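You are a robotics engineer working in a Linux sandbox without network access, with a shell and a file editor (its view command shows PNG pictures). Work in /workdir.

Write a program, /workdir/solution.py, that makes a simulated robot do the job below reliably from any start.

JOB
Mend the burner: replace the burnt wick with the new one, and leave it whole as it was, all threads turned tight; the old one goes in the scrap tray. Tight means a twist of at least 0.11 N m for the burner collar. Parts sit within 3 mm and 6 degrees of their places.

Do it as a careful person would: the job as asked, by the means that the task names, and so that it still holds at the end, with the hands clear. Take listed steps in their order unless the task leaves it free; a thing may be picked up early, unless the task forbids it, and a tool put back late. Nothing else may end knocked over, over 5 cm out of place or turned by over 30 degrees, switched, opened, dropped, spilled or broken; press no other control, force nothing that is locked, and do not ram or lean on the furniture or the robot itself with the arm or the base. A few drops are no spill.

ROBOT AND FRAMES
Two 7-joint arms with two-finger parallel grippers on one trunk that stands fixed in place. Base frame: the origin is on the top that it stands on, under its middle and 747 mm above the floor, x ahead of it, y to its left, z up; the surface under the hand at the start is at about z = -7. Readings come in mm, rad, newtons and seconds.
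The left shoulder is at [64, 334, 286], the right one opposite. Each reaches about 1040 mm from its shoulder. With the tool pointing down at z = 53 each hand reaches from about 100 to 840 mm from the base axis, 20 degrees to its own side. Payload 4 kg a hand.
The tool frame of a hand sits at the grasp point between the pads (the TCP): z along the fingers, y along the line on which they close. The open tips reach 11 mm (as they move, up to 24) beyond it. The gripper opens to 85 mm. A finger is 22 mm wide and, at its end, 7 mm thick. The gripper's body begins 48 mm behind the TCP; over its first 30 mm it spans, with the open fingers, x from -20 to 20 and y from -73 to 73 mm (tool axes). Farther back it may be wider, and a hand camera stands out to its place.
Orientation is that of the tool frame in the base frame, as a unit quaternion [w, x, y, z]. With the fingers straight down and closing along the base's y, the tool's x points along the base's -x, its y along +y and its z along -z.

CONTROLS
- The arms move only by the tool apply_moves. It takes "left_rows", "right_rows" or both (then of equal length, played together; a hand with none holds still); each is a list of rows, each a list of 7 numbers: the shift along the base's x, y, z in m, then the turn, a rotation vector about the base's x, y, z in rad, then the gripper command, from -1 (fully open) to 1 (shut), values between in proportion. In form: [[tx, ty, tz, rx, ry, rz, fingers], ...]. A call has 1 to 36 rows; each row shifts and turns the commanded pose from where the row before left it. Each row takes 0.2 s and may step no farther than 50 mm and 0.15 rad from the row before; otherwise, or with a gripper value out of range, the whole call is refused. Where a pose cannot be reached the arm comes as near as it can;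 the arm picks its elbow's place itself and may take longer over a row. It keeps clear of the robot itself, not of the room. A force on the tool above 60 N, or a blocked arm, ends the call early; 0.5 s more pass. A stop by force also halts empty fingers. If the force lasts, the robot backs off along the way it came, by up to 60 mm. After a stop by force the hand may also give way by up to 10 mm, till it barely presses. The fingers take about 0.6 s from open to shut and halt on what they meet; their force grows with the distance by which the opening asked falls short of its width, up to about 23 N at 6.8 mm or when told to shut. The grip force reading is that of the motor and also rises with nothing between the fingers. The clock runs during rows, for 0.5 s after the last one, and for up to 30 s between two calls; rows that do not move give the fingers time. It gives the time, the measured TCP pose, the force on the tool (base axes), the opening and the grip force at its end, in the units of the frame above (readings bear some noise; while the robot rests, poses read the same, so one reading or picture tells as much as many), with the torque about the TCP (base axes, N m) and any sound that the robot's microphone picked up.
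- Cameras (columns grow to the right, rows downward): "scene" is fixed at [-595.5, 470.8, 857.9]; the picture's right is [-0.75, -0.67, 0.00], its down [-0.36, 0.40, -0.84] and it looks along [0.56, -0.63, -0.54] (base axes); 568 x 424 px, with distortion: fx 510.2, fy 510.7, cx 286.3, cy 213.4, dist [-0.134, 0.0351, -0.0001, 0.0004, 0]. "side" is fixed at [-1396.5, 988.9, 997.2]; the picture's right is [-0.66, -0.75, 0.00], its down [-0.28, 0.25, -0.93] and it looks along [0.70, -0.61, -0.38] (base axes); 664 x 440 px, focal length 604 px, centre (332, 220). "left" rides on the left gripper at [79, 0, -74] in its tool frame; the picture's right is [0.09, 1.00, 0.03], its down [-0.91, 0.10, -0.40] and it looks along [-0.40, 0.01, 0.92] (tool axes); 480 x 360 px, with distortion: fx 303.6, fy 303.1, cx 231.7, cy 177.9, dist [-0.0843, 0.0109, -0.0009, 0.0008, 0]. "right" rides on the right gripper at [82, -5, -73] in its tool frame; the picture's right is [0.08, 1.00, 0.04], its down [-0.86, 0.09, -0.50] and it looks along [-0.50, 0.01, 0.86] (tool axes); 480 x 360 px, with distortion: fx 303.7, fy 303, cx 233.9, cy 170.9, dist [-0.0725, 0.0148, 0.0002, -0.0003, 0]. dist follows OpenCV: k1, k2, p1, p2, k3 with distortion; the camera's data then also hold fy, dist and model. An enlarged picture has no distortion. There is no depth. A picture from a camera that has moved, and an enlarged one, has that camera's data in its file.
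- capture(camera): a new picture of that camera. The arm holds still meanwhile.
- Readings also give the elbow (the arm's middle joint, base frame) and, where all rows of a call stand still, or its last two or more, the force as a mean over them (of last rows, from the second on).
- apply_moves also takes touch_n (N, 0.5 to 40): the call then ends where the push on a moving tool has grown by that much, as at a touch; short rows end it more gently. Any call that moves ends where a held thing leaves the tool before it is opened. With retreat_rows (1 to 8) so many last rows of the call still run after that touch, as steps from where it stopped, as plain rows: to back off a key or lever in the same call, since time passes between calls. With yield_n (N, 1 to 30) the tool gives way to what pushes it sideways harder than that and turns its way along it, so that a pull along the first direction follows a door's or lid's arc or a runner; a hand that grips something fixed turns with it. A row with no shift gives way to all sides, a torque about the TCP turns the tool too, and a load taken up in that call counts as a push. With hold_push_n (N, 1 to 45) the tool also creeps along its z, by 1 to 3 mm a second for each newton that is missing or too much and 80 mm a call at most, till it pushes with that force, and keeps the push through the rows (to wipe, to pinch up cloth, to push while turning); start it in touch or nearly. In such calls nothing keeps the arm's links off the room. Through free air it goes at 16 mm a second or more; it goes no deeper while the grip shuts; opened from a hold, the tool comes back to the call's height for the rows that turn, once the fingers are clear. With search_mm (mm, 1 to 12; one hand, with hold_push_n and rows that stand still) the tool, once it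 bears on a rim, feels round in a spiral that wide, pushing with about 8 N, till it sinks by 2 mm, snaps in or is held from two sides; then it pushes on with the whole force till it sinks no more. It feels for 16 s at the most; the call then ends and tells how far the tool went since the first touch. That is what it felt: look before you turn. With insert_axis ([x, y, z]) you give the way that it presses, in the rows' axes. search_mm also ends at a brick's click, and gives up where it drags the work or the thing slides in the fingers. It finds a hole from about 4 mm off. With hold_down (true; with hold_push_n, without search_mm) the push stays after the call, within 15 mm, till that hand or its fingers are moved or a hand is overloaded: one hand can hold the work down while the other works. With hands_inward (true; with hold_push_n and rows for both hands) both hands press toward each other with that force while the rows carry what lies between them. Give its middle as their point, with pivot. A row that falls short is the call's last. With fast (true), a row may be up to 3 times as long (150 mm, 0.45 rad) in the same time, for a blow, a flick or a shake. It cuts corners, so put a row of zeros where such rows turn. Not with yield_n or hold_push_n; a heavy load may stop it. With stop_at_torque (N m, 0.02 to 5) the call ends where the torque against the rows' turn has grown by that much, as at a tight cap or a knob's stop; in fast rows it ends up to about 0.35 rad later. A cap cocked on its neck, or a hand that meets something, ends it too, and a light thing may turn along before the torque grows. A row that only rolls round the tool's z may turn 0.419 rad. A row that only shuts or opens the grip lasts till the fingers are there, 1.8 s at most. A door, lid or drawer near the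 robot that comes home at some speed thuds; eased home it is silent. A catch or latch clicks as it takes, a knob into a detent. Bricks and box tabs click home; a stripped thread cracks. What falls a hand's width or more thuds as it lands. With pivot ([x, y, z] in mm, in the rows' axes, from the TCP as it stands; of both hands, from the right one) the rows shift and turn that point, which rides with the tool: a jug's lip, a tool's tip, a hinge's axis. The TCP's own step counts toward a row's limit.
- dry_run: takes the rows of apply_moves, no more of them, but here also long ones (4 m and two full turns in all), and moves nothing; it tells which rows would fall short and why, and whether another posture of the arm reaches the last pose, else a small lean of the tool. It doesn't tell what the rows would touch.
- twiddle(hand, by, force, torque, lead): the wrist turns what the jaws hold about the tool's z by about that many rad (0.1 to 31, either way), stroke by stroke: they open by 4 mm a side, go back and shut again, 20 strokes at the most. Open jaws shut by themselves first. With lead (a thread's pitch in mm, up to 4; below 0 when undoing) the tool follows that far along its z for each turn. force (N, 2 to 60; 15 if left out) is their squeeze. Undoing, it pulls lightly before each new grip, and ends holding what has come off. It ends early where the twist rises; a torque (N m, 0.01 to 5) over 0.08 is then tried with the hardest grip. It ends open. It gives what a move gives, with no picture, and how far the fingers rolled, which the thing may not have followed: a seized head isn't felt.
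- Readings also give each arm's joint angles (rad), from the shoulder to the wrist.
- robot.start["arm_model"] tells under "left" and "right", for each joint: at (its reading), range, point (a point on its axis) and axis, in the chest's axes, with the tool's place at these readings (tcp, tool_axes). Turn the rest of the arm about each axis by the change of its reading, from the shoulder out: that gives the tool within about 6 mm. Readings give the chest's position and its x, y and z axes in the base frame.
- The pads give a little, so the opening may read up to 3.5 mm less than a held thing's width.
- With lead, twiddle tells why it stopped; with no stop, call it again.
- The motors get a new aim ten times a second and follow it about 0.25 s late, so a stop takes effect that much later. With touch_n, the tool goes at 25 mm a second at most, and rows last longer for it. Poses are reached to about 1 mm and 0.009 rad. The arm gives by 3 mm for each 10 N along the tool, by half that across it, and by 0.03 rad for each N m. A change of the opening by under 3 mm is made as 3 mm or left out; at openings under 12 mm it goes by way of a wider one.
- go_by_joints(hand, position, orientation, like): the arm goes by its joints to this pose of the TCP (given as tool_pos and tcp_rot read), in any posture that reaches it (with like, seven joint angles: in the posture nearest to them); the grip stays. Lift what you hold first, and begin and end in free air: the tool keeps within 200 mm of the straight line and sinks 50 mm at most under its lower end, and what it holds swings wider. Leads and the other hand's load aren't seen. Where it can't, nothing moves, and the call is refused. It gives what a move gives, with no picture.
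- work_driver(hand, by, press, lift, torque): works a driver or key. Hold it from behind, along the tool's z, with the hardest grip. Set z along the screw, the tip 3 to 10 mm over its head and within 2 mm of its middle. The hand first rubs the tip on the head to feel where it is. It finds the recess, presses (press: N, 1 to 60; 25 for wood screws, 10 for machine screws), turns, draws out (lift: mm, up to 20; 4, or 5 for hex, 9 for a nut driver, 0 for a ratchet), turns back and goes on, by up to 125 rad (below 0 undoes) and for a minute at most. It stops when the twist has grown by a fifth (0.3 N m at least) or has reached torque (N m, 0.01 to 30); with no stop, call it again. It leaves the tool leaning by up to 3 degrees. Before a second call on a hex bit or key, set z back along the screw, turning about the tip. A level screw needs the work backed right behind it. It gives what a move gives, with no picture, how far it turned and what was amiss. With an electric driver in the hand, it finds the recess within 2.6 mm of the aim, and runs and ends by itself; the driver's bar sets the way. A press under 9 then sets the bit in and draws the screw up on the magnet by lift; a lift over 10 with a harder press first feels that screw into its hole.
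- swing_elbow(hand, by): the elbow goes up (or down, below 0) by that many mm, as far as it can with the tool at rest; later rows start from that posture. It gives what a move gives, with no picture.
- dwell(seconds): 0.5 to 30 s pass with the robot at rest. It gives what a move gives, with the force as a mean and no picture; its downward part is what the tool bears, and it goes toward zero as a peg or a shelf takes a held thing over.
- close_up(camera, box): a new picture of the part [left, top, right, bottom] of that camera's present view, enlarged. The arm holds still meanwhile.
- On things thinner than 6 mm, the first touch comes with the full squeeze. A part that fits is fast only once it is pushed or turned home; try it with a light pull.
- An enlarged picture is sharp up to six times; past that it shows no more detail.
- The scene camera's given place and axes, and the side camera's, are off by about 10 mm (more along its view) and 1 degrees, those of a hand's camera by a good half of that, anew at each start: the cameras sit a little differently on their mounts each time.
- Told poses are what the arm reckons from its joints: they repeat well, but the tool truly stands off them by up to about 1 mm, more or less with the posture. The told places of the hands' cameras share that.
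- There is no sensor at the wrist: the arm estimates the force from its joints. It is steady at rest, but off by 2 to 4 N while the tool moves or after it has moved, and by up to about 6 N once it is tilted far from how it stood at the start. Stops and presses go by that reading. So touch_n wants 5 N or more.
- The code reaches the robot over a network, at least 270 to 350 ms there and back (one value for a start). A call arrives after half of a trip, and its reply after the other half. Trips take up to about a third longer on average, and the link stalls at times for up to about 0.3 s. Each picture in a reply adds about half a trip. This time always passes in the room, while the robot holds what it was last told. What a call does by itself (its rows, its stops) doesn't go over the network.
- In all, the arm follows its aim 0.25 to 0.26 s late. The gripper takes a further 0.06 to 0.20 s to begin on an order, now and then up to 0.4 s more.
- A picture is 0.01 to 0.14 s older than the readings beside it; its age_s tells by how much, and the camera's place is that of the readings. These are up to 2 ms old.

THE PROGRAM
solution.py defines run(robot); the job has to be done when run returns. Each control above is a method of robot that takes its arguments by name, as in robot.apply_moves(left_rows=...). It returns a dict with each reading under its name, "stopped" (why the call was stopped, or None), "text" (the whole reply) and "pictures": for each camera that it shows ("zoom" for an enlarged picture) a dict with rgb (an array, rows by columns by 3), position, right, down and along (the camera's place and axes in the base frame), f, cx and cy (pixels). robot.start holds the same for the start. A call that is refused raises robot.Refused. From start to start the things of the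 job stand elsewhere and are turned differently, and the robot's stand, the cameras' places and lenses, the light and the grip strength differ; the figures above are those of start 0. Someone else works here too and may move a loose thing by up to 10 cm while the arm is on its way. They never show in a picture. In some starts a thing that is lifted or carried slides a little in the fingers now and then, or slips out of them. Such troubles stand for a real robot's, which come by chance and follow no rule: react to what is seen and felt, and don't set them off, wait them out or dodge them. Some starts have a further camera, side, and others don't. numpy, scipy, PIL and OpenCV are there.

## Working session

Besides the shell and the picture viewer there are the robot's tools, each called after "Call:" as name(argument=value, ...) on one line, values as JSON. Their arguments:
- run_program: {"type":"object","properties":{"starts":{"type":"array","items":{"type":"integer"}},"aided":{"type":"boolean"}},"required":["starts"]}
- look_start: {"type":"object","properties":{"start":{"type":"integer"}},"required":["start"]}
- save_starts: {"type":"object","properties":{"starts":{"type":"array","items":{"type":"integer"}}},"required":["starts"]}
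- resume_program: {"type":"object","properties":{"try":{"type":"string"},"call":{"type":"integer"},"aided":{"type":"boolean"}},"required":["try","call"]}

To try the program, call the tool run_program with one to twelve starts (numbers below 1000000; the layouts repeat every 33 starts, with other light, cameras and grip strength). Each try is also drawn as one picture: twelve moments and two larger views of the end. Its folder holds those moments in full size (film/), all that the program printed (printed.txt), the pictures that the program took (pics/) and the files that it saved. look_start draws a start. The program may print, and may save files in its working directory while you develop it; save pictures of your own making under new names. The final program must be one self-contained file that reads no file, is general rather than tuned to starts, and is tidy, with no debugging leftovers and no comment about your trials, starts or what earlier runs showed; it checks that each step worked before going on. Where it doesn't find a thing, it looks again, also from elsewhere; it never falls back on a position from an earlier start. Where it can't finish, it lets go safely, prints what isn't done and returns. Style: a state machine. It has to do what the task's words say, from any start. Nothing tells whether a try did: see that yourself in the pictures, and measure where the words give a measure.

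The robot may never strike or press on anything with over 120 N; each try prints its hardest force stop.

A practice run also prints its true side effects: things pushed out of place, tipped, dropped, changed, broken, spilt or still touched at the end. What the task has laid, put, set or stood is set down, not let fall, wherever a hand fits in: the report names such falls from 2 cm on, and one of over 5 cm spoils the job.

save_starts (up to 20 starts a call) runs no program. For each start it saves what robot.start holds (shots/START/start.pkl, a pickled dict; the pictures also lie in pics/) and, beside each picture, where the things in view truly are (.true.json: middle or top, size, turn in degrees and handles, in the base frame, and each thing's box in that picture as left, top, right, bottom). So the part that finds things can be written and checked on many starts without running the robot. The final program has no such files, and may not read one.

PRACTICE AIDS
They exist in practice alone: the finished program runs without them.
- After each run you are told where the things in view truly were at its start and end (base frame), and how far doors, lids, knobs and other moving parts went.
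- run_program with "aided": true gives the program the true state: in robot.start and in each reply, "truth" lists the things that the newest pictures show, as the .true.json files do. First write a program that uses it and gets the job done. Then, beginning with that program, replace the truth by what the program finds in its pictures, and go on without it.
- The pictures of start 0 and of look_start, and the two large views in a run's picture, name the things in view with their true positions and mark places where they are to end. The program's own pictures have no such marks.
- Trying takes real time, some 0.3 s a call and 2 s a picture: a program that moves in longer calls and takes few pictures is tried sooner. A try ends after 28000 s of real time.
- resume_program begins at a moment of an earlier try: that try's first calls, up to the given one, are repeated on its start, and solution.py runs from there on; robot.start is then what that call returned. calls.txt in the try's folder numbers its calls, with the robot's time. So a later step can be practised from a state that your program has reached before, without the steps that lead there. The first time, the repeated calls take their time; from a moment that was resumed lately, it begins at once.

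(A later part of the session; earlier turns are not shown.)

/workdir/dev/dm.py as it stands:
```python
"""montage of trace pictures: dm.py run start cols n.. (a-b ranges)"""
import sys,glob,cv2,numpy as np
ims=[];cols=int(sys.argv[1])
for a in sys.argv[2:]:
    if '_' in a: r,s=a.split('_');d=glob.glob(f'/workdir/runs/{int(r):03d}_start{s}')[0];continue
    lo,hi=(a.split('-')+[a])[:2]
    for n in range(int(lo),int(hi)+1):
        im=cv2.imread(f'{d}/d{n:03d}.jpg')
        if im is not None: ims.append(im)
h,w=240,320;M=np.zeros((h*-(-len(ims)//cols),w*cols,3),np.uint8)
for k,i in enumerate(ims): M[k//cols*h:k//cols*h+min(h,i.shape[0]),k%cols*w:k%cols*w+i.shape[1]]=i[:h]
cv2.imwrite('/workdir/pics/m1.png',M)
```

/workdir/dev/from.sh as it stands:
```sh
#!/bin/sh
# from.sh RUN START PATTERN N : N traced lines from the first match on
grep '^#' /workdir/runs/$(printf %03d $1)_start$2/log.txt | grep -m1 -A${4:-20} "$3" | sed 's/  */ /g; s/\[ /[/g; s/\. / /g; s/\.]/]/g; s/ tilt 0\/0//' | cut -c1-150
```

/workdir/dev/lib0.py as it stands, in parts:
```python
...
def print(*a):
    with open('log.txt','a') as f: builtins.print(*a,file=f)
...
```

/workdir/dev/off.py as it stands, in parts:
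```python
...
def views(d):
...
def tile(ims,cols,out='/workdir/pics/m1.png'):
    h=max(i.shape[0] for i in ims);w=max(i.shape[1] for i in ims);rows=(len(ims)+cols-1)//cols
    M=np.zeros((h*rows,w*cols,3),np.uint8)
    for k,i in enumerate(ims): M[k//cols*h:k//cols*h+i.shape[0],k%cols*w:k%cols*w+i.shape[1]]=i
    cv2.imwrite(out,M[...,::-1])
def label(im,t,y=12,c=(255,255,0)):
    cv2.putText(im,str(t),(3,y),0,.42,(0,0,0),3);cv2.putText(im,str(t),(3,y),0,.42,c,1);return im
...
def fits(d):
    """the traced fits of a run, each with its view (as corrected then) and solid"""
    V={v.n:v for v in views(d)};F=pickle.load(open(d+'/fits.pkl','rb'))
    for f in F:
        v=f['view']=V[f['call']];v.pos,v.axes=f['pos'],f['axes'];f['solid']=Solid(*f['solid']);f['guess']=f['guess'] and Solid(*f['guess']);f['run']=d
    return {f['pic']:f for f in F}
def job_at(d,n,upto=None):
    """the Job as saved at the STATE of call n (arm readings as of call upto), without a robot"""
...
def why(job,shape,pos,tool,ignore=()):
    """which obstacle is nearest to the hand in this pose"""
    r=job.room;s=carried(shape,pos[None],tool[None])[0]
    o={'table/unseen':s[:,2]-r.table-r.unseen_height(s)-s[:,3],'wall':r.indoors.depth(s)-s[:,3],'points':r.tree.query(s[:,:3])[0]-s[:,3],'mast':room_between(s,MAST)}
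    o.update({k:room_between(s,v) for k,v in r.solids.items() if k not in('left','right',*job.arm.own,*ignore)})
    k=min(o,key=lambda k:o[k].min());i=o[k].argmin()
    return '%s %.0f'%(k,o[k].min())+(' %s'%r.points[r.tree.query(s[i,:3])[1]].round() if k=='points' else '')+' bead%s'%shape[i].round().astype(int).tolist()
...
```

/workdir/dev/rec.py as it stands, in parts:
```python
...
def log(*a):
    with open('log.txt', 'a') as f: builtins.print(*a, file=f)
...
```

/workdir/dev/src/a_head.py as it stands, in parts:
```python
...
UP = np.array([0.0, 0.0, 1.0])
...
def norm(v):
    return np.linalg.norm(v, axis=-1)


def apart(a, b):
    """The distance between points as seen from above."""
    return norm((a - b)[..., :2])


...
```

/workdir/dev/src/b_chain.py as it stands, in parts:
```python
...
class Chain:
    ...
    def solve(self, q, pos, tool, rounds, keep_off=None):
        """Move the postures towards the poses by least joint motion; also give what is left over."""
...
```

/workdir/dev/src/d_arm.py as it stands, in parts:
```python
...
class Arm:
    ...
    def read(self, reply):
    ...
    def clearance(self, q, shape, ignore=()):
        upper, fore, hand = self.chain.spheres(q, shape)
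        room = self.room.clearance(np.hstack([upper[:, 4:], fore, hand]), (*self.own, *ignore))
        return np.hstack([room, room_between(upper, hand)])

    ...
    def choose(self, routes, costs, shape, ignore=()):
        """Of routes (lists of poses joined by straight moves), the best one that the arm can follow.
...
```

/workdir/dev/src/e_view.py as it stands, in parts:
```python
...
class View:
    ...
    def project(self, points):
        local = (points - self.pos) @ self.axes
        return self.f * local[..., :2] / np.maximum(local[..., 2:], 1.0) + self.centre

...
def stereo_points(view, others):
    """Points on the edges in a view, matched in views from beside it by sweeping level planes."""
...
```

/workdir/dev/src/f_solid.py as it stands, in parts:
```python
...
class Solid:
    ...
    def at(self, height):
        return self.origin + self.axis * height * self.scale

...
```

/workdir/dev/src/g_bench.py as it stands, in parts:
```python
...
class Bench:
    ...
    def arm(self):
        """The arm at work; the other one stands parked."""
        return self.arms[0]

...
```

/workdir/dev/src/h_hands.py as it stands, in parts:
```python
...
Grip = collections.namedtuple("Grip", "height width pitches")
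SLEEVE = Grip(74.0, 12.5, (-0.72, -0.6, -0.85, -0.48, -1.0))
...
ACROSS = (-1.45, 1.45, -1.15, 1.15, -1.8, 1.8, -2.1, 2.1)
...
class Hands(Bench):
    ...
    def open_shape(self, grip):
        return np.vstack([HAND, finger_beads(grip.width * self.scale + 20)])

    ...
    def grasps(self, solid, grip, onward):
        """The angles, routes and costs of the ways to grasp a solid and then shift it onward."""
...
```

View /workdir/pics/m1.png

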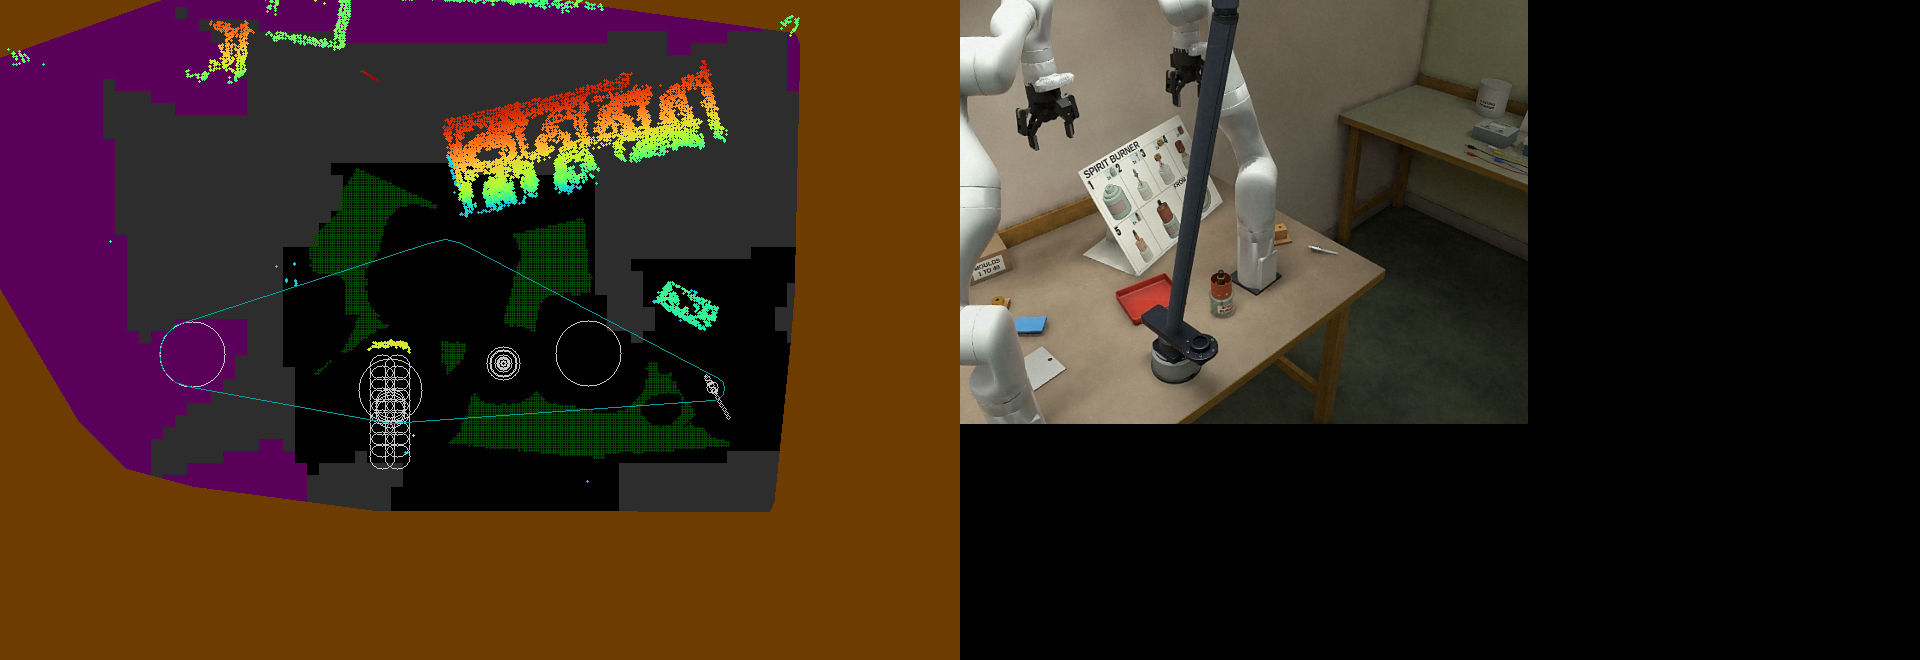

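```bash
cd /workdir && cat > dev/o1.py <<'E'
exec(open('/workdir/dev/off.py').read())
d='runs/034_start0'
job=job_at(d,209,222);job.arms.reverse();arm=job.arm;print(arm.name)
solid=job.things['new wick'];print(solid.middle,solid.axis,solid.at(74),solid.at(12))
for grip in [SLEEVE._replace(pitches=ACROSS+SLEEVE.pitches),Grip(32.,7.,ACROSS),Grip(12.,7.,ACROSS)]:
    options,routes,costs=job.grasps(solid,grip,[80*UP]);shape=job.open_shape(grip)
    for o,r in zip(options,routes):
        pos,tool=r[1]
        q=arm.random.uniform(arm.chain.low,arm.chain.high,(300,7))*[1,.5,.7,1,.7,1,1]
        q,miss=arm.chain.solve(q,pos,tool,30,keep_off=.12);ok=miss<1e-3
        cl=arm.clearance(q[ok],shape,['left','right','new wick']).min(1).max() if ok.any() else None
        print(grip.height,np.round(o,2),'r %.0f'%apart(pos,arm.chain.foot),tool[:,2],why(job,shape,*r[1],['new wick']),ok.sum(),cl,bool(arm.choose([r],[0],shape,['new wick'])))
E
python dev/o1.py; grep -A12 "STATE lay_new" runs/033_start0/log.txt | tail -22 | cut -c1-140
```

```text
right
[  -9.81 -544.73    2.54] [0.87 0.47 0.13] [   6.83 -535.83    5.08] [ -47.17 -564.71   -3.17]
74.0 [ 0.   -1.45] r 205 [ 0.01  0.01 -1.  ] table/unseen 5 bead[6, 20, 17, 6] 0 None False
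74.0 [3.14 1.45] r 205 [ 0.01  0.01 -1.  ] table/unseen 5 bead[-6, -20, 17, 6] 0 None False
74.0 [ 0.   -1.15] r 201 [-0.25 -0.13 -0.96] table/unseen 3 bead[-6, 20, 17, 6] 0 None False
74.0 [3.14 1.15] r 201 [-0.25 -0.13 -0.96] table/unseen 3 bead[6, -20, 17, 6] 0 None False
74.0 [ 0.  -1.8] r 210 [ 0.31  0.17 -0.93] table/unseen 3 bead[6, 20, 17, 6] 291 2.0770548751177103 False
74.0 [3.14 1.8 ] r 210 [ 0.31  0.17 -0.93] table/unseen 3 bead[-6, -20, 17, 6] 288 2.2361066078426575 False
74.0 [ 0.  -2.1] r 215 [ 0.54  0.29 -0.79] table/unseen -28 bead[88, 0, -90, 27] 274 -52.3304075513978 False
74.0 [3.14 2.1 ] r 215 [ 0.54  0.29 -0.79] wall -17 bead[0, 0, -280, 42] 267 -52.55366439030945 False
74.0 [ 0.   -0.72] r 197 [-0.58 -0.31 -0.75] points 1 [ 128. -482.   38.] bead[-48, 0, -100, 27] 0 None False
74.0 [ 0.  -0.6] r 196 [-0.65 -0.35 -0.67] points -11 [ 128. -482.   38.] bead[-48, 0, -100, 27] 0 None False
74.0 [ 0.   -0.85] r 198 [-0.49 -0.26 -0.83] table/unseen 4 bead[-6, 20, 17, 6] 0 None False
74.0 [ 0.   -0.48] r 196 [-0.72 -0.39 -0.58] points -23 [ 128. -475.   34.] bead[-48, 0, -100, 27] 0 None False
74.0 [ 0. -1.] r 199 [-0.37 -0.2  -0.91] table/unseen 4 bead[-6, 20, 17, 6] 0 None False
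32.0 [ 0.   -1.45] r 234 [ 0.01  0.01 -1.  ] table/unseen 2 bead[6, 17, 18, 6] 0 None False
32.0 [3.14 1.45] r 234 [ 0.01  0.01 -1.  ] table/unseen 2 bead[-6, -17, 18, 6] 0 None False
32.0 [ 0.   -1.15] r 229 [-0.25 -0.13 -0.96] table/unseen 3 bead[-6, 17, 18, 6] 0 None False
32.0 [3.14 1.15] r 229 [-0.25 -0.13 -0.96] table/unseen 3 bead[6, -17, 18, 6] 0 None False
32.0 [ 0.  -1.8] r 240 [ 0.31  0.17 -0.93] wall -10 bead[62, -28, -160, 25] 287 -22.613577304994777 False
32.0 [3.14 1.8 ] r 240 [ 0.31  0.17 -0.93] table/unseen 3 bead[-6, -17, 18, 6] 282 -20.388618809372247 False
32.0 [ 0.  -2.1] r 246 [ 0.54  0.29 -0.79] wall -41 bead[0, 0, -280, 42] 258 -74.07324750706613 False
32.0 [3.14 2.1 ] r 246 [ 0.54  0.29 -0.79] wall -41 bead[0, 0, -280, 42] 256 -75.24801373584353 False
12.0 [ 0.   -1.45] r 249 [ 0.01  0.01 -1.  ] table/unseen 2 bead[6, 17, 18, 6] 0 None False
12.0 [3.14 1.45] r 249 [ 0.01  0.01 -1.  ] table/unseen 2 bead[-6, -17, 18, 6] 0 None False
12.0 [ 0.   -1.15] r 244 [-0.25 -0.13 -0.96] table/unseen 3 bead[-6, 17, 18, 6] 0 None False
12.0 [3.14 1.15] r 244 [-0.25 -0.13 -0.96] table/unseen 3 bead[6, -17, 18, 6] 0 None False
12.0 [ 0.  -1.8] r 255 [ 0.31  0.17 -0.93] wall -22 bead[62, -28, -160, 25] 281 -30.84590062352231 False
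12.0 [3.14 1.8 ] r 255 [ 0.31  0.17 -0.93] wall -7 bead[0, 0, -280, 42] 286 -30.94796151949754 False
12.0 [ 0.  -2.1] r 261 [ 0.54  0.29 -0.79] wall -56 bead[0, 0, -280, 42] 255 -86.31774434128465 False
12.0 [3.14 2.1 ] r 261 [ 0.54  0.29 -0.79] wall -56 bead[0, 0, -280, 42] 252 -86.5539592264123 False
```

```bash
cd /workdir; cat dev/layouts.py | head -30; python dev/layouts.py | cut -c1-200
```

```text
import json,glob,pickle,numpy as np
def truth(s):
    T={};other=[]
    for f in glob.glob(f'/workdir/shots/{s}/pics/*.true.json'):
        for t in json.load(open(f))['things']:
            if t['name'] in T and t.get('centre')!=T[t['name']].get('centre'): 
                if not any(o.get('centre')==t.get('centre') for o in other): other.append(t)
            else: T[t['name']]=t
    return T,other
if __name__=='__main__':
    for s in range(33):
        T,o=truth(s)
        if not T: print(s,'none');continue
        g=lambda n,k='centre':np.array(T[n][k][:2],int) if n in T else None
        d=pickle.load(open(f'/workdir/shots/{s}/start.pkl','rb'))
        print(s,'jar',g('burner jar'),'wick',g('new wick'),T.get('new wick',{}).get('yaw'),'tray',g('scrap tray','top'),'leaf',g('leaflet'),T.get('leaflet',{}).get('yaw'),'stand',g('wick stand'),'L',np.array(d['left_tool_pos'],int),'R',np.array(d['right_tool_pos'],int))
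0 jar [  45 -189] wick [  -9 -544] 118.0 tray [193 -90] leaf [ 435 -317] -77.0 stand None L [456 -52 365] R [ 423 -462  361]
1 jar [  34 -145] wick [ 209 -226] -173.0 tray [244 -29] leaf [ 463 -185] -81.0 stand [ 261 -419] L [458 -38 365] R [ 376 -538  327]
2 jar [ 563 -587] wick [ 455 -500] -172.0 tray [ 411 -346] leaf None None stand [ 617 -710] L [455 -57 365] R [ 425 -620  306]
3 jar [ 166 -105] wick [  73 -181] 2.0 tray [182  90] leaf [501 -12] -100.0 stand [ 226 -208] L [458 -25 367] R [ 432 -454  259]
4 jar [ 199 -562] wick [ 311 -647] 168.0 tray [ 315 -404] leaf [534 236] -78.0 stand [ 337 -867] L [459 -19 366] R [ 206 -781  286]
5 jar [ 547 -640] wick [ 458 -585] 93.0 tray [ 444 -367] leaf [ 723 -524] -45.0 stand None L [455 -63 368] R [ 417 -482  332]
6 jar [ 440 -729] wick [ 361 -555] 98.0 tray [ 412 -372] leaf None None stand None L [454 -71 369] R [ 206 -781  296]
7 jar [ 181 -129] wick [176   0] 30.0 tray [203 139] leaf [387  93] -82.0 stand None L [459 -23 367] R [ 466 -491  336]
8 jar [  67 -106] wick [273 -85] 40.0 tray [230 162] leaf [427 -69] -83.0 stand None L [452 -82 340] R [ 453 -622  309]
9 jar [ 259 -298] wick [ 144 -392] 122.0 tray [266 -14] leaf [ 500 -148] -96.0 stand [ 286 -485] L [543  -2 299] R [ 359 -514  346]
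10 jar [267 -93] wick [161 -57] 82.0 tray [189 168] leaf [397 143] -74.0 stand [ 207 -268] L [458  40 373] R [ 365 -280  345]
11 jar [ 214 -378] wick [ 345 -276] -125.0 tray [ 262 -136] leaf [ 513 -178] -79.0 stand [ 251 -572] L [459  -5 366] R [ 393 -610  263]
12 jar [141  41] wick [  38 -216] -173.0 tray [ 170 -104] leaf [371  77] -87.0 stand [ 218 -253] L [427 168 312] R [ 475 -262  288]
13 none
14 jar [ 153 -207] wick [ 365 -298] 4.0 tray [272  77] leaf [497   2] -86.0 stand None L [453 -73 364] R [ 426 -620  320]
15 jar [  91 -219] wick [ 157 -275] 60.0 tray [229 -83] leaf [ 432 -215] -88.0 stand None L [458 -34 362] R [ 476 -600  276]
16 jar [110 -51] wick [ 119 -153] -36.0 tray [213 150] leaf [ 410 -110] -97.0 stand [ 192 -246] L [537  81 341] R [ 464 -359  311]
17 jar [ 99 -36] wick [ 327 -301] 7.0 tray [238 -50] leaf [ 493 -113] -73.0 stand [ 177 -248] L [543  -8 305] R [ 440 -449  271]
18 jar [ 202 -236] wick [  11 -178] -158.0 tray [ 185 -119] leaf [ 456 -114] -98.0 stand [ 185 -455] L [459 -12 367] R [ 438 -611  270]
19 jar [ 259 -170] wick [  94 -237] -60.0 tray [217   0] leaf [520 -71] -78.0 stand None L [454 -76 362] R [ 421 -623  308]
20 jar [ 281 -193] wick [194 -63] -76.0 tray [276  76] leaf [ 488 -113] -74.0 stand None L [459 -28 366] R [ 396 -585  366]
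21 jar [177 200] wick [171  69] -170.0 tray [ 107 -126] leaf None None stand None L [403 533 344] R [371  60 325]
22 jar [ 112 -105] wick [ 209 -264] 83.0 tray [253 -23] leaf [ 477 -155] -85.0 stand [ 109 -487] L [450 -88 259] R [ 437 -506  313]
23 jar [123 -51] wick [287 -69] 59.0 tray [260 103] leaf [533 -44] -67.0 stand [ 311 -299] L [365  90 358] R [ 348 -300  358]
24 jar [202 -43] wick [ 272 -155] 1.0 tray [241 133] leaf [452  15] -84.0 stand [ 206 -215] L [448 102 260] R [ 489 -306  303]
25 jar [257 -24] wick [ 262 -184] -34.0 tray [227 110] leaf [493  24] -98.0 stand [ 269 -345] L [432 158 270] R [ 459 -289  261]
26 jar [316 -89] wick [ 251 -200] -96.0 tray [ 122 -109] leaf [458   6] -84.0 stand [ 218 -293] L [459  23 362] R [ 438 -485  304]
27 jar [236  -7] wick [152  19] -173.0 tray [197 182] leaf [451 160] -81.0 stand [ 187 -269] L [417 192 365] R [449 -94 268]
28 jar [ 266 -135] wick [ 98 -90] 93.0 tray [251  37] leaf [ 456 -237] -97.0 stand [ 243 -383] L [459 -18 371] R [ 445 -547  276]
29 jar [ 119 -190] wick [ 243 -168] -100.0 tray [227   0] leaf [ 509 -159] -87.0 stand None L [458 -37 368] R [ 518 -537  282]
30 jar [247   8] wick [152 -77] 34.0 tray [182 177] leaf [481 -49] -89.0 stand [ 269 -196] L [403 220 353] R [ 356 -121  361]
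31 jar [ 197 -335] wick [ 220 -436] 42.0 tray [ 287 -143] leaf [ 571 -285] -70.0 stand [ 339 -595] L [458 -39 370] R [ 466 -575  301]
32 jar [ 272 -563] wick [ 192 -676] -43.0 tray [ 304 -413] leaf [ 543 -399] -75.0 stand [ 358 -634] L [543 -14 277] R [ 430 -635  279]
```

```bash
cd /workdir && cat > dev/o1.py <<'E'
exec(open('/workdir/dev/off.py').read())
ims=[]
for d,ns in (('runs/034_start0',None),('runs/033_start5',None)):
    V=[v for v in views(d) if not v.zoomed]
    T=[(a,b,c) for a,b,c in zip(V,V[1:],V[2:]) if b.n==a.n+2 and c.n==b.n+2 and norm(a.pos-c.pos)<70 and np.abs(a.tool-c.tool).max()<.05]
    for a,b,c in T[2:8] if '5' in d else T[2:6]+T[-2:]:
        P=stereo_points(b,[a,c]);im=(255*(b.rgb/255)**.7).astype('uint8')
        for p,px in zip(P,b.project(P).astype(int)):
            cv2.circle(im,tuple(px.tolist()),1,(0,255,0) if p[2]>-40 else (255,255,0) if p[2]>-450 else (255,0,0),-1)
        ims.append(label(cv2.resize(im,(400,300)),f'{d[-6:]} {b.n} z{b.pos[2]:.0f}'))
tile(ims,4)
E
python dev/o1.py
```

```text
(no output)
```

View /workdir/pics/m1.png

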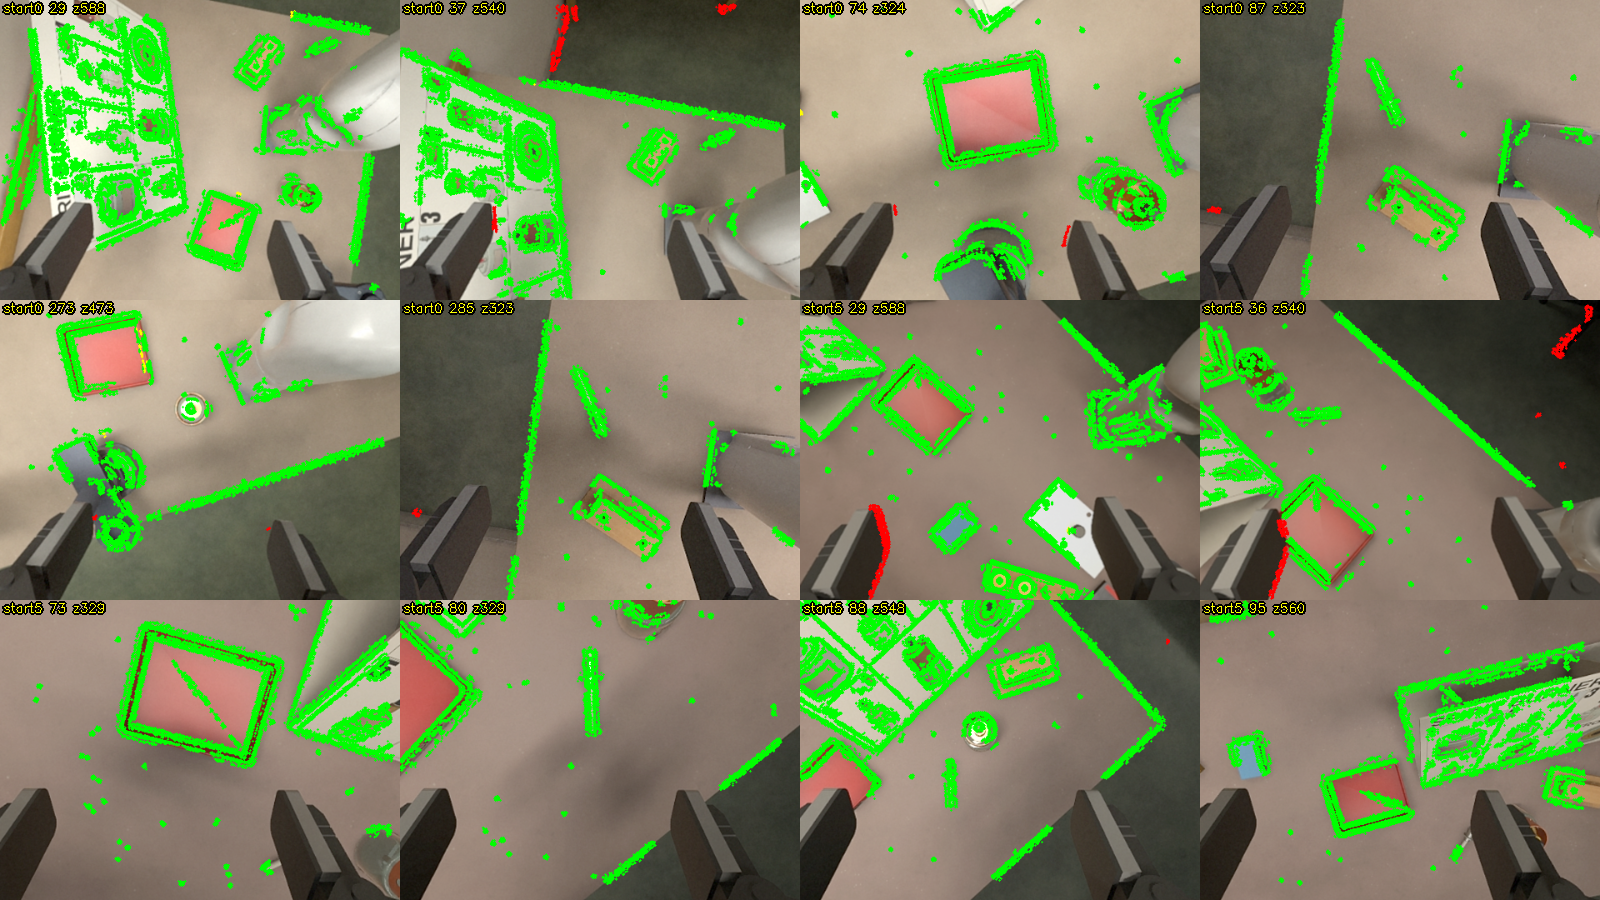

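```bash
cd /workdir && cat > dev/o1.py <<'E'
exec(open('/workdir/dev/off.py').read())
d='runs/034_start0'
job=job_at(d,209,222);job.arms.reverse();arm=job.arm;print(arm.name,arm.chain.low,arm.chain.high)
solid=job.things['new wick']
for slack in (0,25,25):
  job.room.indoors.sides[:,2]-=slack
  for grip in [SLEEVE,Grip(32.,7.,ACROSS),Grip(12.,7.,ACROSS)]:
    grip=grip._replace(pitches=(-1.55,1.55,-1.62,1.62,-1.7,1.7,-1.8,1.8,-1.95,1.95))
    options,routes,costs=job.grasps(solid,grip,[80*UP]);shape=job.open_shape(grip)
    print(grip.height,[ (c:=arm.choose([r],[0],shape,['new wick'])) and round(float(c[2]),1) for r in routes])
E
python dev/o1.py; dev/from.sh 34 16 "STATE lay_new" 22
```

```text
right [-3.05 -2.2  -3.05  0.03 -3.05 -2.04 -3.05] [3.05 2.2  3.05 2.53 3.05 2.04 3.05]
74.0 [None, None, None, None, 5.2, 5.5, None, None, None, None]
32.0 [6.0, 5.9, None, 5.7, None, None, None, None, None, None]
12.0 [None, 5.8, None, None, None, None, None, None, None, None]
74.0 [None, None, None, None, 4.9, 5.1, 4.6, 4.7, None, None]
32.0 [5.8, 5.8, 5.0, 5.3, 4.8, 5.5, None, None, None, None]
12.0 [5.3, 5.5, 4.9, 5.1, None, 5.2, None, None, None, None]
74.0 [None, None, None, None, 4.9, 5.1, 4.2, 4.4, None, 4.5]
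32.0 [5.9, 5.8, 5.0, 5.2, 4.6, 4.5, 4.4, 4.4, None, None]
12.0 [5.5, 5.4, 4.9, 4.9, 4.4, 4.7, 4.6, 5.5, None, None]
#128 STATE lay_new_wick_ready left t 236.8 cpu 46
#137 see new wick 1 [120 -155 -6] 0.50 err [0.9 -1.5 -5.3] tilt 82/82 d14
#140 see new wick 1 [119 -153 -6] 0.56 err [-0 0 -5.3] tilt 82/82 d15
#143 felt [0.3 0.8 2.6] [-2.7 1.4 1.4]
#145 grip new wick -0.6
#147 held new wick 0.56 [0.3 -0.4 -0.8] 1.9 err [0.1 0.7 -4.4] tilt 82/84 d16
#149 held new wick 0.62 [-0.2 0.2 -0.3] 0.3 err [0.6 0.1 -4.2] tilt 80/83 d17
#152 down ('new wick',) [-0.4 -0.1 1.8] [0.4 0 3 ]
#156 see new wick 1 [212 -17 -6] 0.60 err [-0.1 -0.6 -5.3] tilt 82/82 d18
#156 STATE take_cap_off left t 297.3 cpu 59
#160 see jar 5 [110 -51 40] 0.66 err [0 -0.4 -5.8] d19
#164 grip cap 4.7
#164 SETBACK take_cap_off the fingers did not get the cap
#176 see jar 5 [111 -51 40] 0.60 err [1.4 0.1 -5.8] d20
#178 on cap 0.77 [-1 -0.6 1.1] 0.4 err [0.3 -0.4 -4.6] d21
#185 arms [(np.float64(2.5), 'left'), (np.float64(5.0), 'right')]
#185 STATE take_cap_off left t 341.4 cpu 65
#188 see jar 5 [110 -52 40] 0.66 err [-0.2 -0.6 -5.8] d22
#192 grip cap 4.7
#192 SETBACK take_cap_off the fingers did not get the cap
#204 see jar 5 [111 -50 40] 0.64 err [0.8 0.6 -5.8] d23
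#207 on cap 0.82 [-0.3 -1 0.9] 0.3 err [0.5 -0.5 -4.8] d24
#215 arms [(np.float64(3.0), 'left'), (np.float64(5.7), 'right')]
```

```bash
cd /workdir && dev/from.sh 34 16 "STATE measure" 16; grep -h " cal " runs/03[2-4]_*/log.txt | sed 's/  */ /g' | cut -c1-120; python dev/dm.py 5 034_start16 3-12
```

```text
#37 STATE measure left t 64.4 cpu 20
#39 see jar 5 [104 -50 60] 0.58 err [-5.7 1.3 16 ] d4
#41 see jar 5 [111 -58 60] 0.64 err [1 -6.8 16 ] d5
#43 see jar 5 [115 -47 60] 0.63 err [4.8 3.5 16 ] d6
#45 see jar 5 [117 -45 60] 0.59 err [7.1 5.9 16.9] d7
#47 see jar 5 [112 -61 60] 0.59 err [2.4 -9.7 16.9] d8
#50 see jar 5 [101 -49 60] 0.56 err [-8.8 2.4 16.9] d9
#52 see jar 5 [102 -45 60] 0.59 err [-8.1 6.3 16.4] d10
#54 see jar 5 [109 -61 60] 0.62 err [-1.2 -10.2 16.4] d11
#56 see jar 5 [116 -56 60] 0.64 err [6.5 -4.9 16.4] d12
#56 cal [-1.08 1.91 -0.44 1.81 2.84 -3.38] S 0.910 rms 0.18 err [0 -0.5 -5.8]
#71 see new wick 1 [120 -154 -6] 0.50 err [0.8 -1.4 -5.3] tilt 82/82 d13
#128 STATE choose_arm left t 236.8 cpu 45
#128 arms [(np.float64(3.0), 'left'), (np.float64(5.5), 'right')]
#128 STATE lay_new_wick_ready left t 236.8 cpu 46
#137 see new wick 1 [120 -155 -6] 0.50 err [0.9 -1.5 -5.3] tilt 82/82 d14
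#140 see new wick 1 [119 -153 -6] 0.56 err [-0 0 -5.3] tilt 82/82 d15
#59 cal [-1.67 8.55 2.93 -6.39 0.64 -2.01] S 0.976 rms 0.21 err [ 1.4 0.1 -0.5] tilt 0/0
#69 cal [-3.92 3.97 -9.85 -4.69 -5.07 0.23] S 0.949 rms 0.20 err [-0.1 -0.1 0.7] tilt 0/0
#56 cal [ 0.23 10.61 3.27 -6.19 -6.92 -4.18] S 1.004 rms 0.23 err [ 0.1 -0.2 0.3] tilt 0/0
#93 cal [-3.59 3.27 -6.75 -0.91 -5.62 0.21] S 0.973 rms 0.24 err [ 0.7 -0.3 -0.5] tilt 0/0
#70 cal [ 0.21 1.77 -11.02 -1.53 0.8 4.69] S 0.997 rms 0.20 err [-0.2 0. -0.2] tilt 0/0
#62 cal [ -0.32 4.35 -11.29 5.99 -4.31 -7.38] S 0.897 rms 0.24 err [ 0.1 -0. -0.6] tilt 0/0
#58 cal [ 0.34 1.42 -12.54 4.45 2.7 1.04] S 0.971 rms 0.21 err [ 0.1 0. -0.4] tilt 0/0
#65 cal [-0.64 -0. 15.16 15.81 -9.76 -5.37] S 1.031 rms 0.37 err [ 0.1 -0.6 0.1] tilt 0/0
#59 cal [-1.46 8.85 3.41 -5.14 -0.29 -4.01] S 0.974 rms 0.20 err [ 1.4 0.2 -0.3] tilt 0/0
#60 cal [ -5.35 -6.12 19.88 -7.02 -10.3 -2.56] S 0.899 rms 0.29 err [-0.1 -0.3 1.3] tilt 0/0
#68 cal [ 3.14 3.91 -0.34 -4.5 -3.68 0.96] S 1.011 rms 0.17 err [ 0.1 -0. 0.6] tilt 0/0
#60 cal [ 2.15 1.32 3.17 -2.8 -0.74 1.07] S 0.935 rms 0.17 err [-0.7 0.1 0.4] tilt 0/0
#69 cal [ -0.27 1.92 -11.36 -1.54 2.88 1.93] S 0.997 rms 0.22 err [-0.2 0. 0.2] tilt 0/0
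#177 cal [ 6.16 0.36 3.19 -5.04 -1.66 9.53] S 0.998 rms 0.24 err [0. 0. 0.2] tilt 0/0
#63 cal [ 0.24 4.05 -10.9 5.19 -6.47 -6.85] S 0.895 rms 0.26 err [ 0. -0.1 -0.4] tilt 0/0
#67 cal [-1.65 2.7 2.93 1.39 -2.85 -5.88] S 0.940 rms 0.20 err [ 0.5 1. -0.1] tilt 0/0
#56 cal [-1.08 1.91 -0.44 1.81 2.84 -3.38] S 0.910 rms 0.18 err [ 0. -0.5 -5.8] tilt 0/0
#67 cal [ 1.95 0.7 -1.95 7.09 3.27 -3.96] S 0.941 rms 0.17 err [ 0. 0.4 -1.1] tilt 0/0
#92 cal [ -4.02 2.35 -10.33 -0.73 6.04 -1.23] S 0.971 rms 0.18 err [-0. -0.6 -0.4] tilt 0/0
#74 cal [-0.69 -0.82 9.61 0.4 -1.73 -2.42] S 1.017 rms 0.17 err [ 0.2 -0.5 0.3] tilt 0/0
#147 cal [ 6.17 -1.18 3.12 4.55 7.53 -2.24] S 1.015 rms 0.24 err [ 0. -0.4 0.4] tilt 0/0
#105 cal [ 5.5 2.09 -6.29 -5.47 4.98 -14.56] S 0.942 rms 0.26 err [-0.1 -1.1 -1. ] tilt 0/0
#75 cal [ 3.41 -0.27 -6.69 -2.46 -7.2 -10. ] S 0.959 rms 0.23 err [-0.6 -0.5 0.1] tilt 0/0
#56 cal [-2.06 -0.08 1.43 8.97 -2.21 -7.65] S 0.999 rms 0.22 err [-0.4 -0.1 -1. ] tilt 0/0Traceback (most recent call last):
  File "/workdir/dev/dm.py", line 5, in <module>
    if '_' in a: r,s=a.split('_');d=glob.glob(f'/workdir/runs/{int(r):03d}_start{s}')[0];continue
                                    ~~~~~~~~~~~~~~~~~~~~~~~~~~~~~~~~~~~~~~~~~~~~~~~~~^^^
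IndexError: list index out of range
```

View /workdir/pics/m1.png

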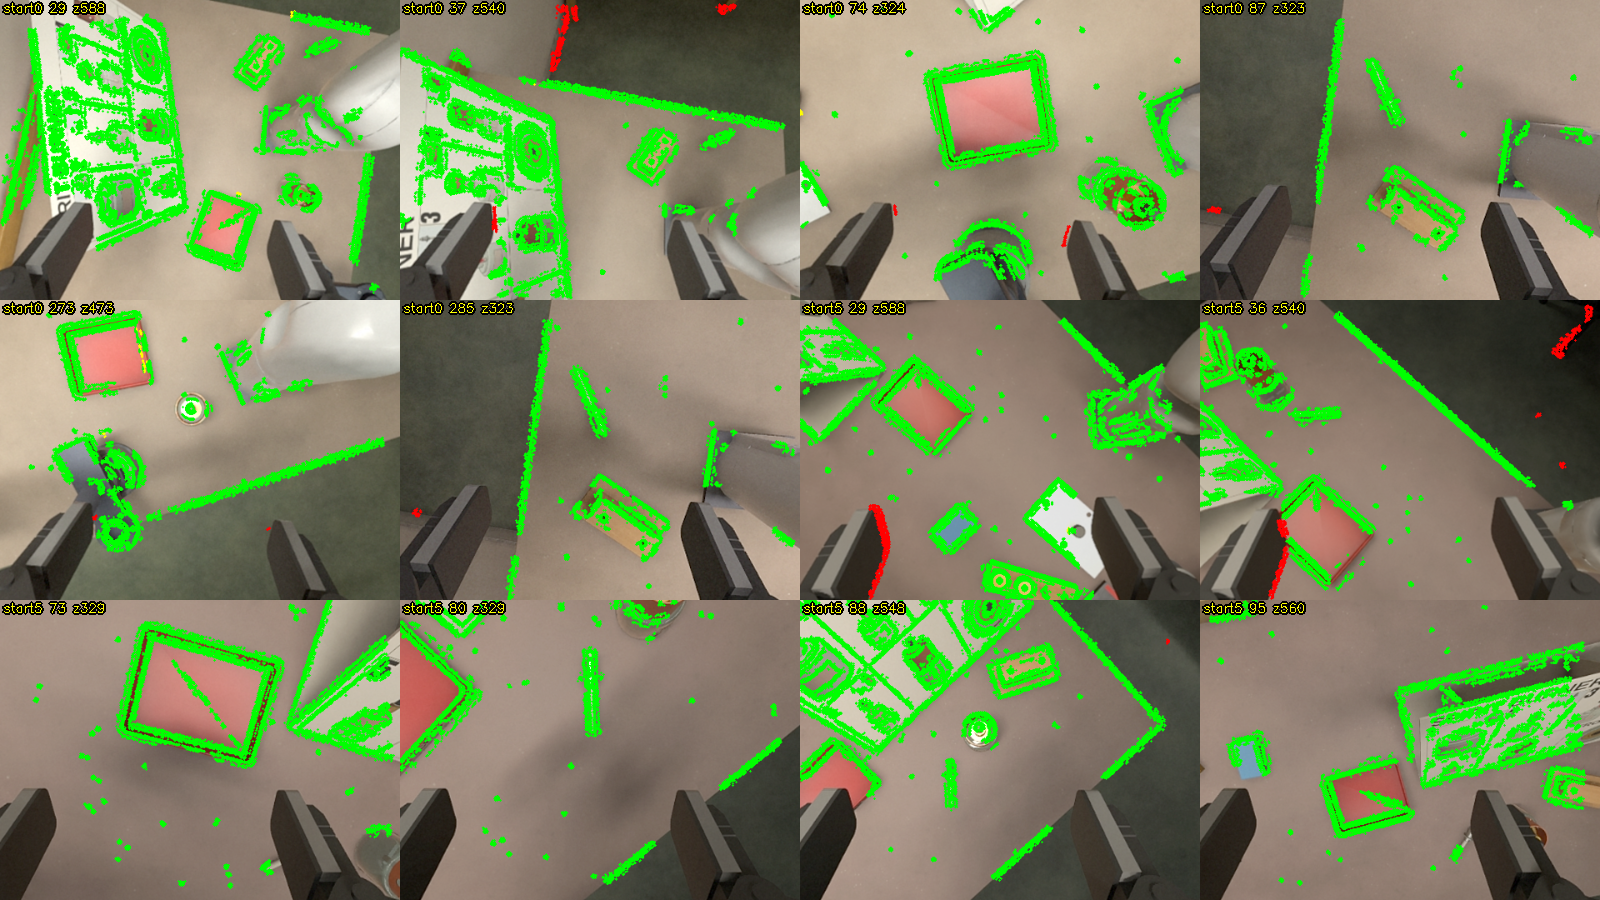

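```bash
cd /workdir && cat > dev/o1.py <<'E'
exec(open('/workdir/dev/off.py').read())
for s in (16,18,7,4):
  F=fits(f'runs/034_start{s}')
  n=[int(l.split()[0][1:]) for l in open(f'runs/034_start{s}/log.txt') if ' cal ' in l][0]
  print(s,[round(float(f['view'].tool[2,0]),2) for f in F.values() if f['call']<=n][-9:])
E
python dev/o1.py; dev/from.sh 34 4 "STATE tighten" 42 | grep -v "see jar";  dev/from.sh 34 26 "STATE tighten" 42 | grep -v "see jar"
```

```text
16 [-0.0, 0.0, 0.0, 0.0, -0.0, -0.0, -0.0, -0.0, -0.0]
18 [-0.0, -0.0, 0.0, 0.0, -0.0, -0.0, 0.0, -0.0, 0.39]
7 [-0.0, 0.0, -0.0, -0.0, -0.0, 0.0, -0.0, 0.0, 0.39]
4 [0.0, -0.0, -0.0, 0.0, -0.0, 0.0, 0.0, -0.0, 0.39]
#404 STATE tighten_collar right t 905.3 cpu 128
#407 label 1.00 196 err 0.0
#413 top 1.8 [-1.8 -0.9 2.8]
#414 stroke [203.8 -563.2 89.8] F [0.9 0.5 23.4] Tz 0.06 gap 16.4 | jar [203.0, -561.0, 28.0] -79.0 col [52.0, 66.0] 0 rel 87.0
#420 label 0.98 190 err -1.0
#426 top 1.8 [-0.5 -0.3 2.9]
#427 stroke [203 -562.5 89.5] F [0.2 0.4 24.8] Tz 0.14 gap 16.1 | jar [204.0, -560.0, 28.0] -86.0 col [52.0, 66.0] 0 rel 86.0
#433 label 0.97 184 err -1.0
#439 top 1.7 [0.2 0.4 3.3]
#440 stroke [205 -561.1 89.7] F [-0.5 -0.5 21.3] Tz 0.05 gap 16.4 | jar [206.0, -559.0, 28.0] -92.0 col [52.0, 66.0] 0 rel 84.0
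#446 label 1.00 177 err 0.0
#452 top 1.7 [-0.9 -0.8 3 ]
#453 stroke [204.4 -558.7 89.6] F [-3.1 -1.6 21.7] Tz 0.21 gap 15.6 | jar [207.0, -557.0, 28.0] -97.0 col [52.0, 66.0] 0 rel 84.0
#459 label 0.98 172 err -1.0
#465 top 1.5 [0 -0.8 3.8]
#466 stroke [208.2 -559.2 89.7] F [0.6 0.4 22.8] Tz 0.15 gap 16.4 | jar [209.0, -558.0, 28.0] -105.0 col [52.0, 66.0] 0 rel 84.0
#472 label 0.93 164 err -1.0
#478 top 1.5 [1.2 -1 2.3]
#479 stroke [210.2 -557.8 89.9] F [0.1 -2 22.7] Tz 0.17 gap 16.4 | jar [211.0, -555.0, 28.0] -117.0 col [52.0, 66.0] 0 rel 82.0
#488 label 0.93 152 err -1.0
#488 STATE turn_burner_back right t 1096.9 cpu 139
#491 label 0.99 152 err -1.0
#502 stroke [198.4 -563 78.5] F [-0.6 -1.3 5 ] Tz -0.06 gap 30.4 | jar [198.0, -562.0, 28.0] -74.0 col [52.0, 66.0] 0 rel 82.0
#506 STATE put_guard_on right t 1133.7 cpu 146
#509 see guard 1 [140 -644 14] 0.87 err [0.4 -1.1 -0.7] d87
#513 grip guard 1.3
#515 held guard 0.88 [-0.2 0.4 -0.1] 0.1 err [-0.6 -0.8 -1 ] d88
#347 STATE tighten_collar left t 807.8 cpu 131
#349 label 0.00 0 err -23.0
#353 label 0.49 21 err -2.0
#359 top 1.3 [-2.9 1.1 2.6]
#360 stroke [320.9 -91 86.9] F [-7.1 2.4 24.9] Tz 0.05 gap 16.8 | jar [324.0, -88.0, 24.0] 110.0 col [49.0, 63.0] 0 rel -115.0
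#366 label 0.99 20 err 0.0
#372 top 1.4 [-1.3 1.8 1.1]
#373 stroke [325.7 -87.8 87 ] F [-5.7 0.8 21.8] Tz 0.17 gap 16.8 | jar [327.0, -85.0, 24.0] 106.0 col [49.0, 63.0] 0 rel -116.0
#379 label 1.00 16 err 0.0
#385 top 1.3 [-1.9 2.5 1.8]
#386 stroke [328 -85 87.2] F [-4.9 2.4 22.6] Tz 0.01 gap 16.1 | jar [330.0, -82.0, 24.0] 100.0 col [49.0, 63.0] 0 rel -117.0
#392 label 0.96 11 err 1.0
#398 top 1.1 [-1.3 1 2 ]
#399 stroke [330.9 -83.7 86.9] F [-2.8 2.2 23.6] Tz 0.09 gap 16.4 | jar [333.0, -81.0, 24.0] 93.0 col [49.0, 63.0] 0 rel -117.0
#405 label 0.96 3 err 0.0
#411 top 1.3 [-2.9 1.4 1.6]
#412 stroke [332.6 -82.6 86.8] F [-5.2 2.5 24.2] Tz 0.08 gap 16.8 | jar [336.0, -80.0, 24.0] 88.0 col [49.0, 63.0] 0 rel -118.0
#418 label 0.97 357 err -1.0
#425 top 1.2 [-2 -0.2 2.4]
#426 stroke [334.9 -80.9 87 ] F [-7.8 -1 23.6] Tz 0.0 gap 16.4 | jar [339.0, -76.0, 24.0] 82.0 col [49.0, 63.0] 0 rel -118.0
#432 label 0.89 352 err 0.0
#432 STATE turn_burner_back left t 1018.1 cpu 147
#439 label 0.97 351 err -1.0
#450 stroke [315.8 -90 75.9] F [-0.5 0.8 -0.7] Tz 0.19 gap 31.8 | jar [317.0, -89.0, 24.0] -128.0 col [49.0, 63.0] 0 rel -118.0
#454 STATE put_guard_on left t 1079.4 cpu 158
#458 see guard 1 [313 52 10] 0.94 err [-0.1 -0.9 -0.5] d77
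```

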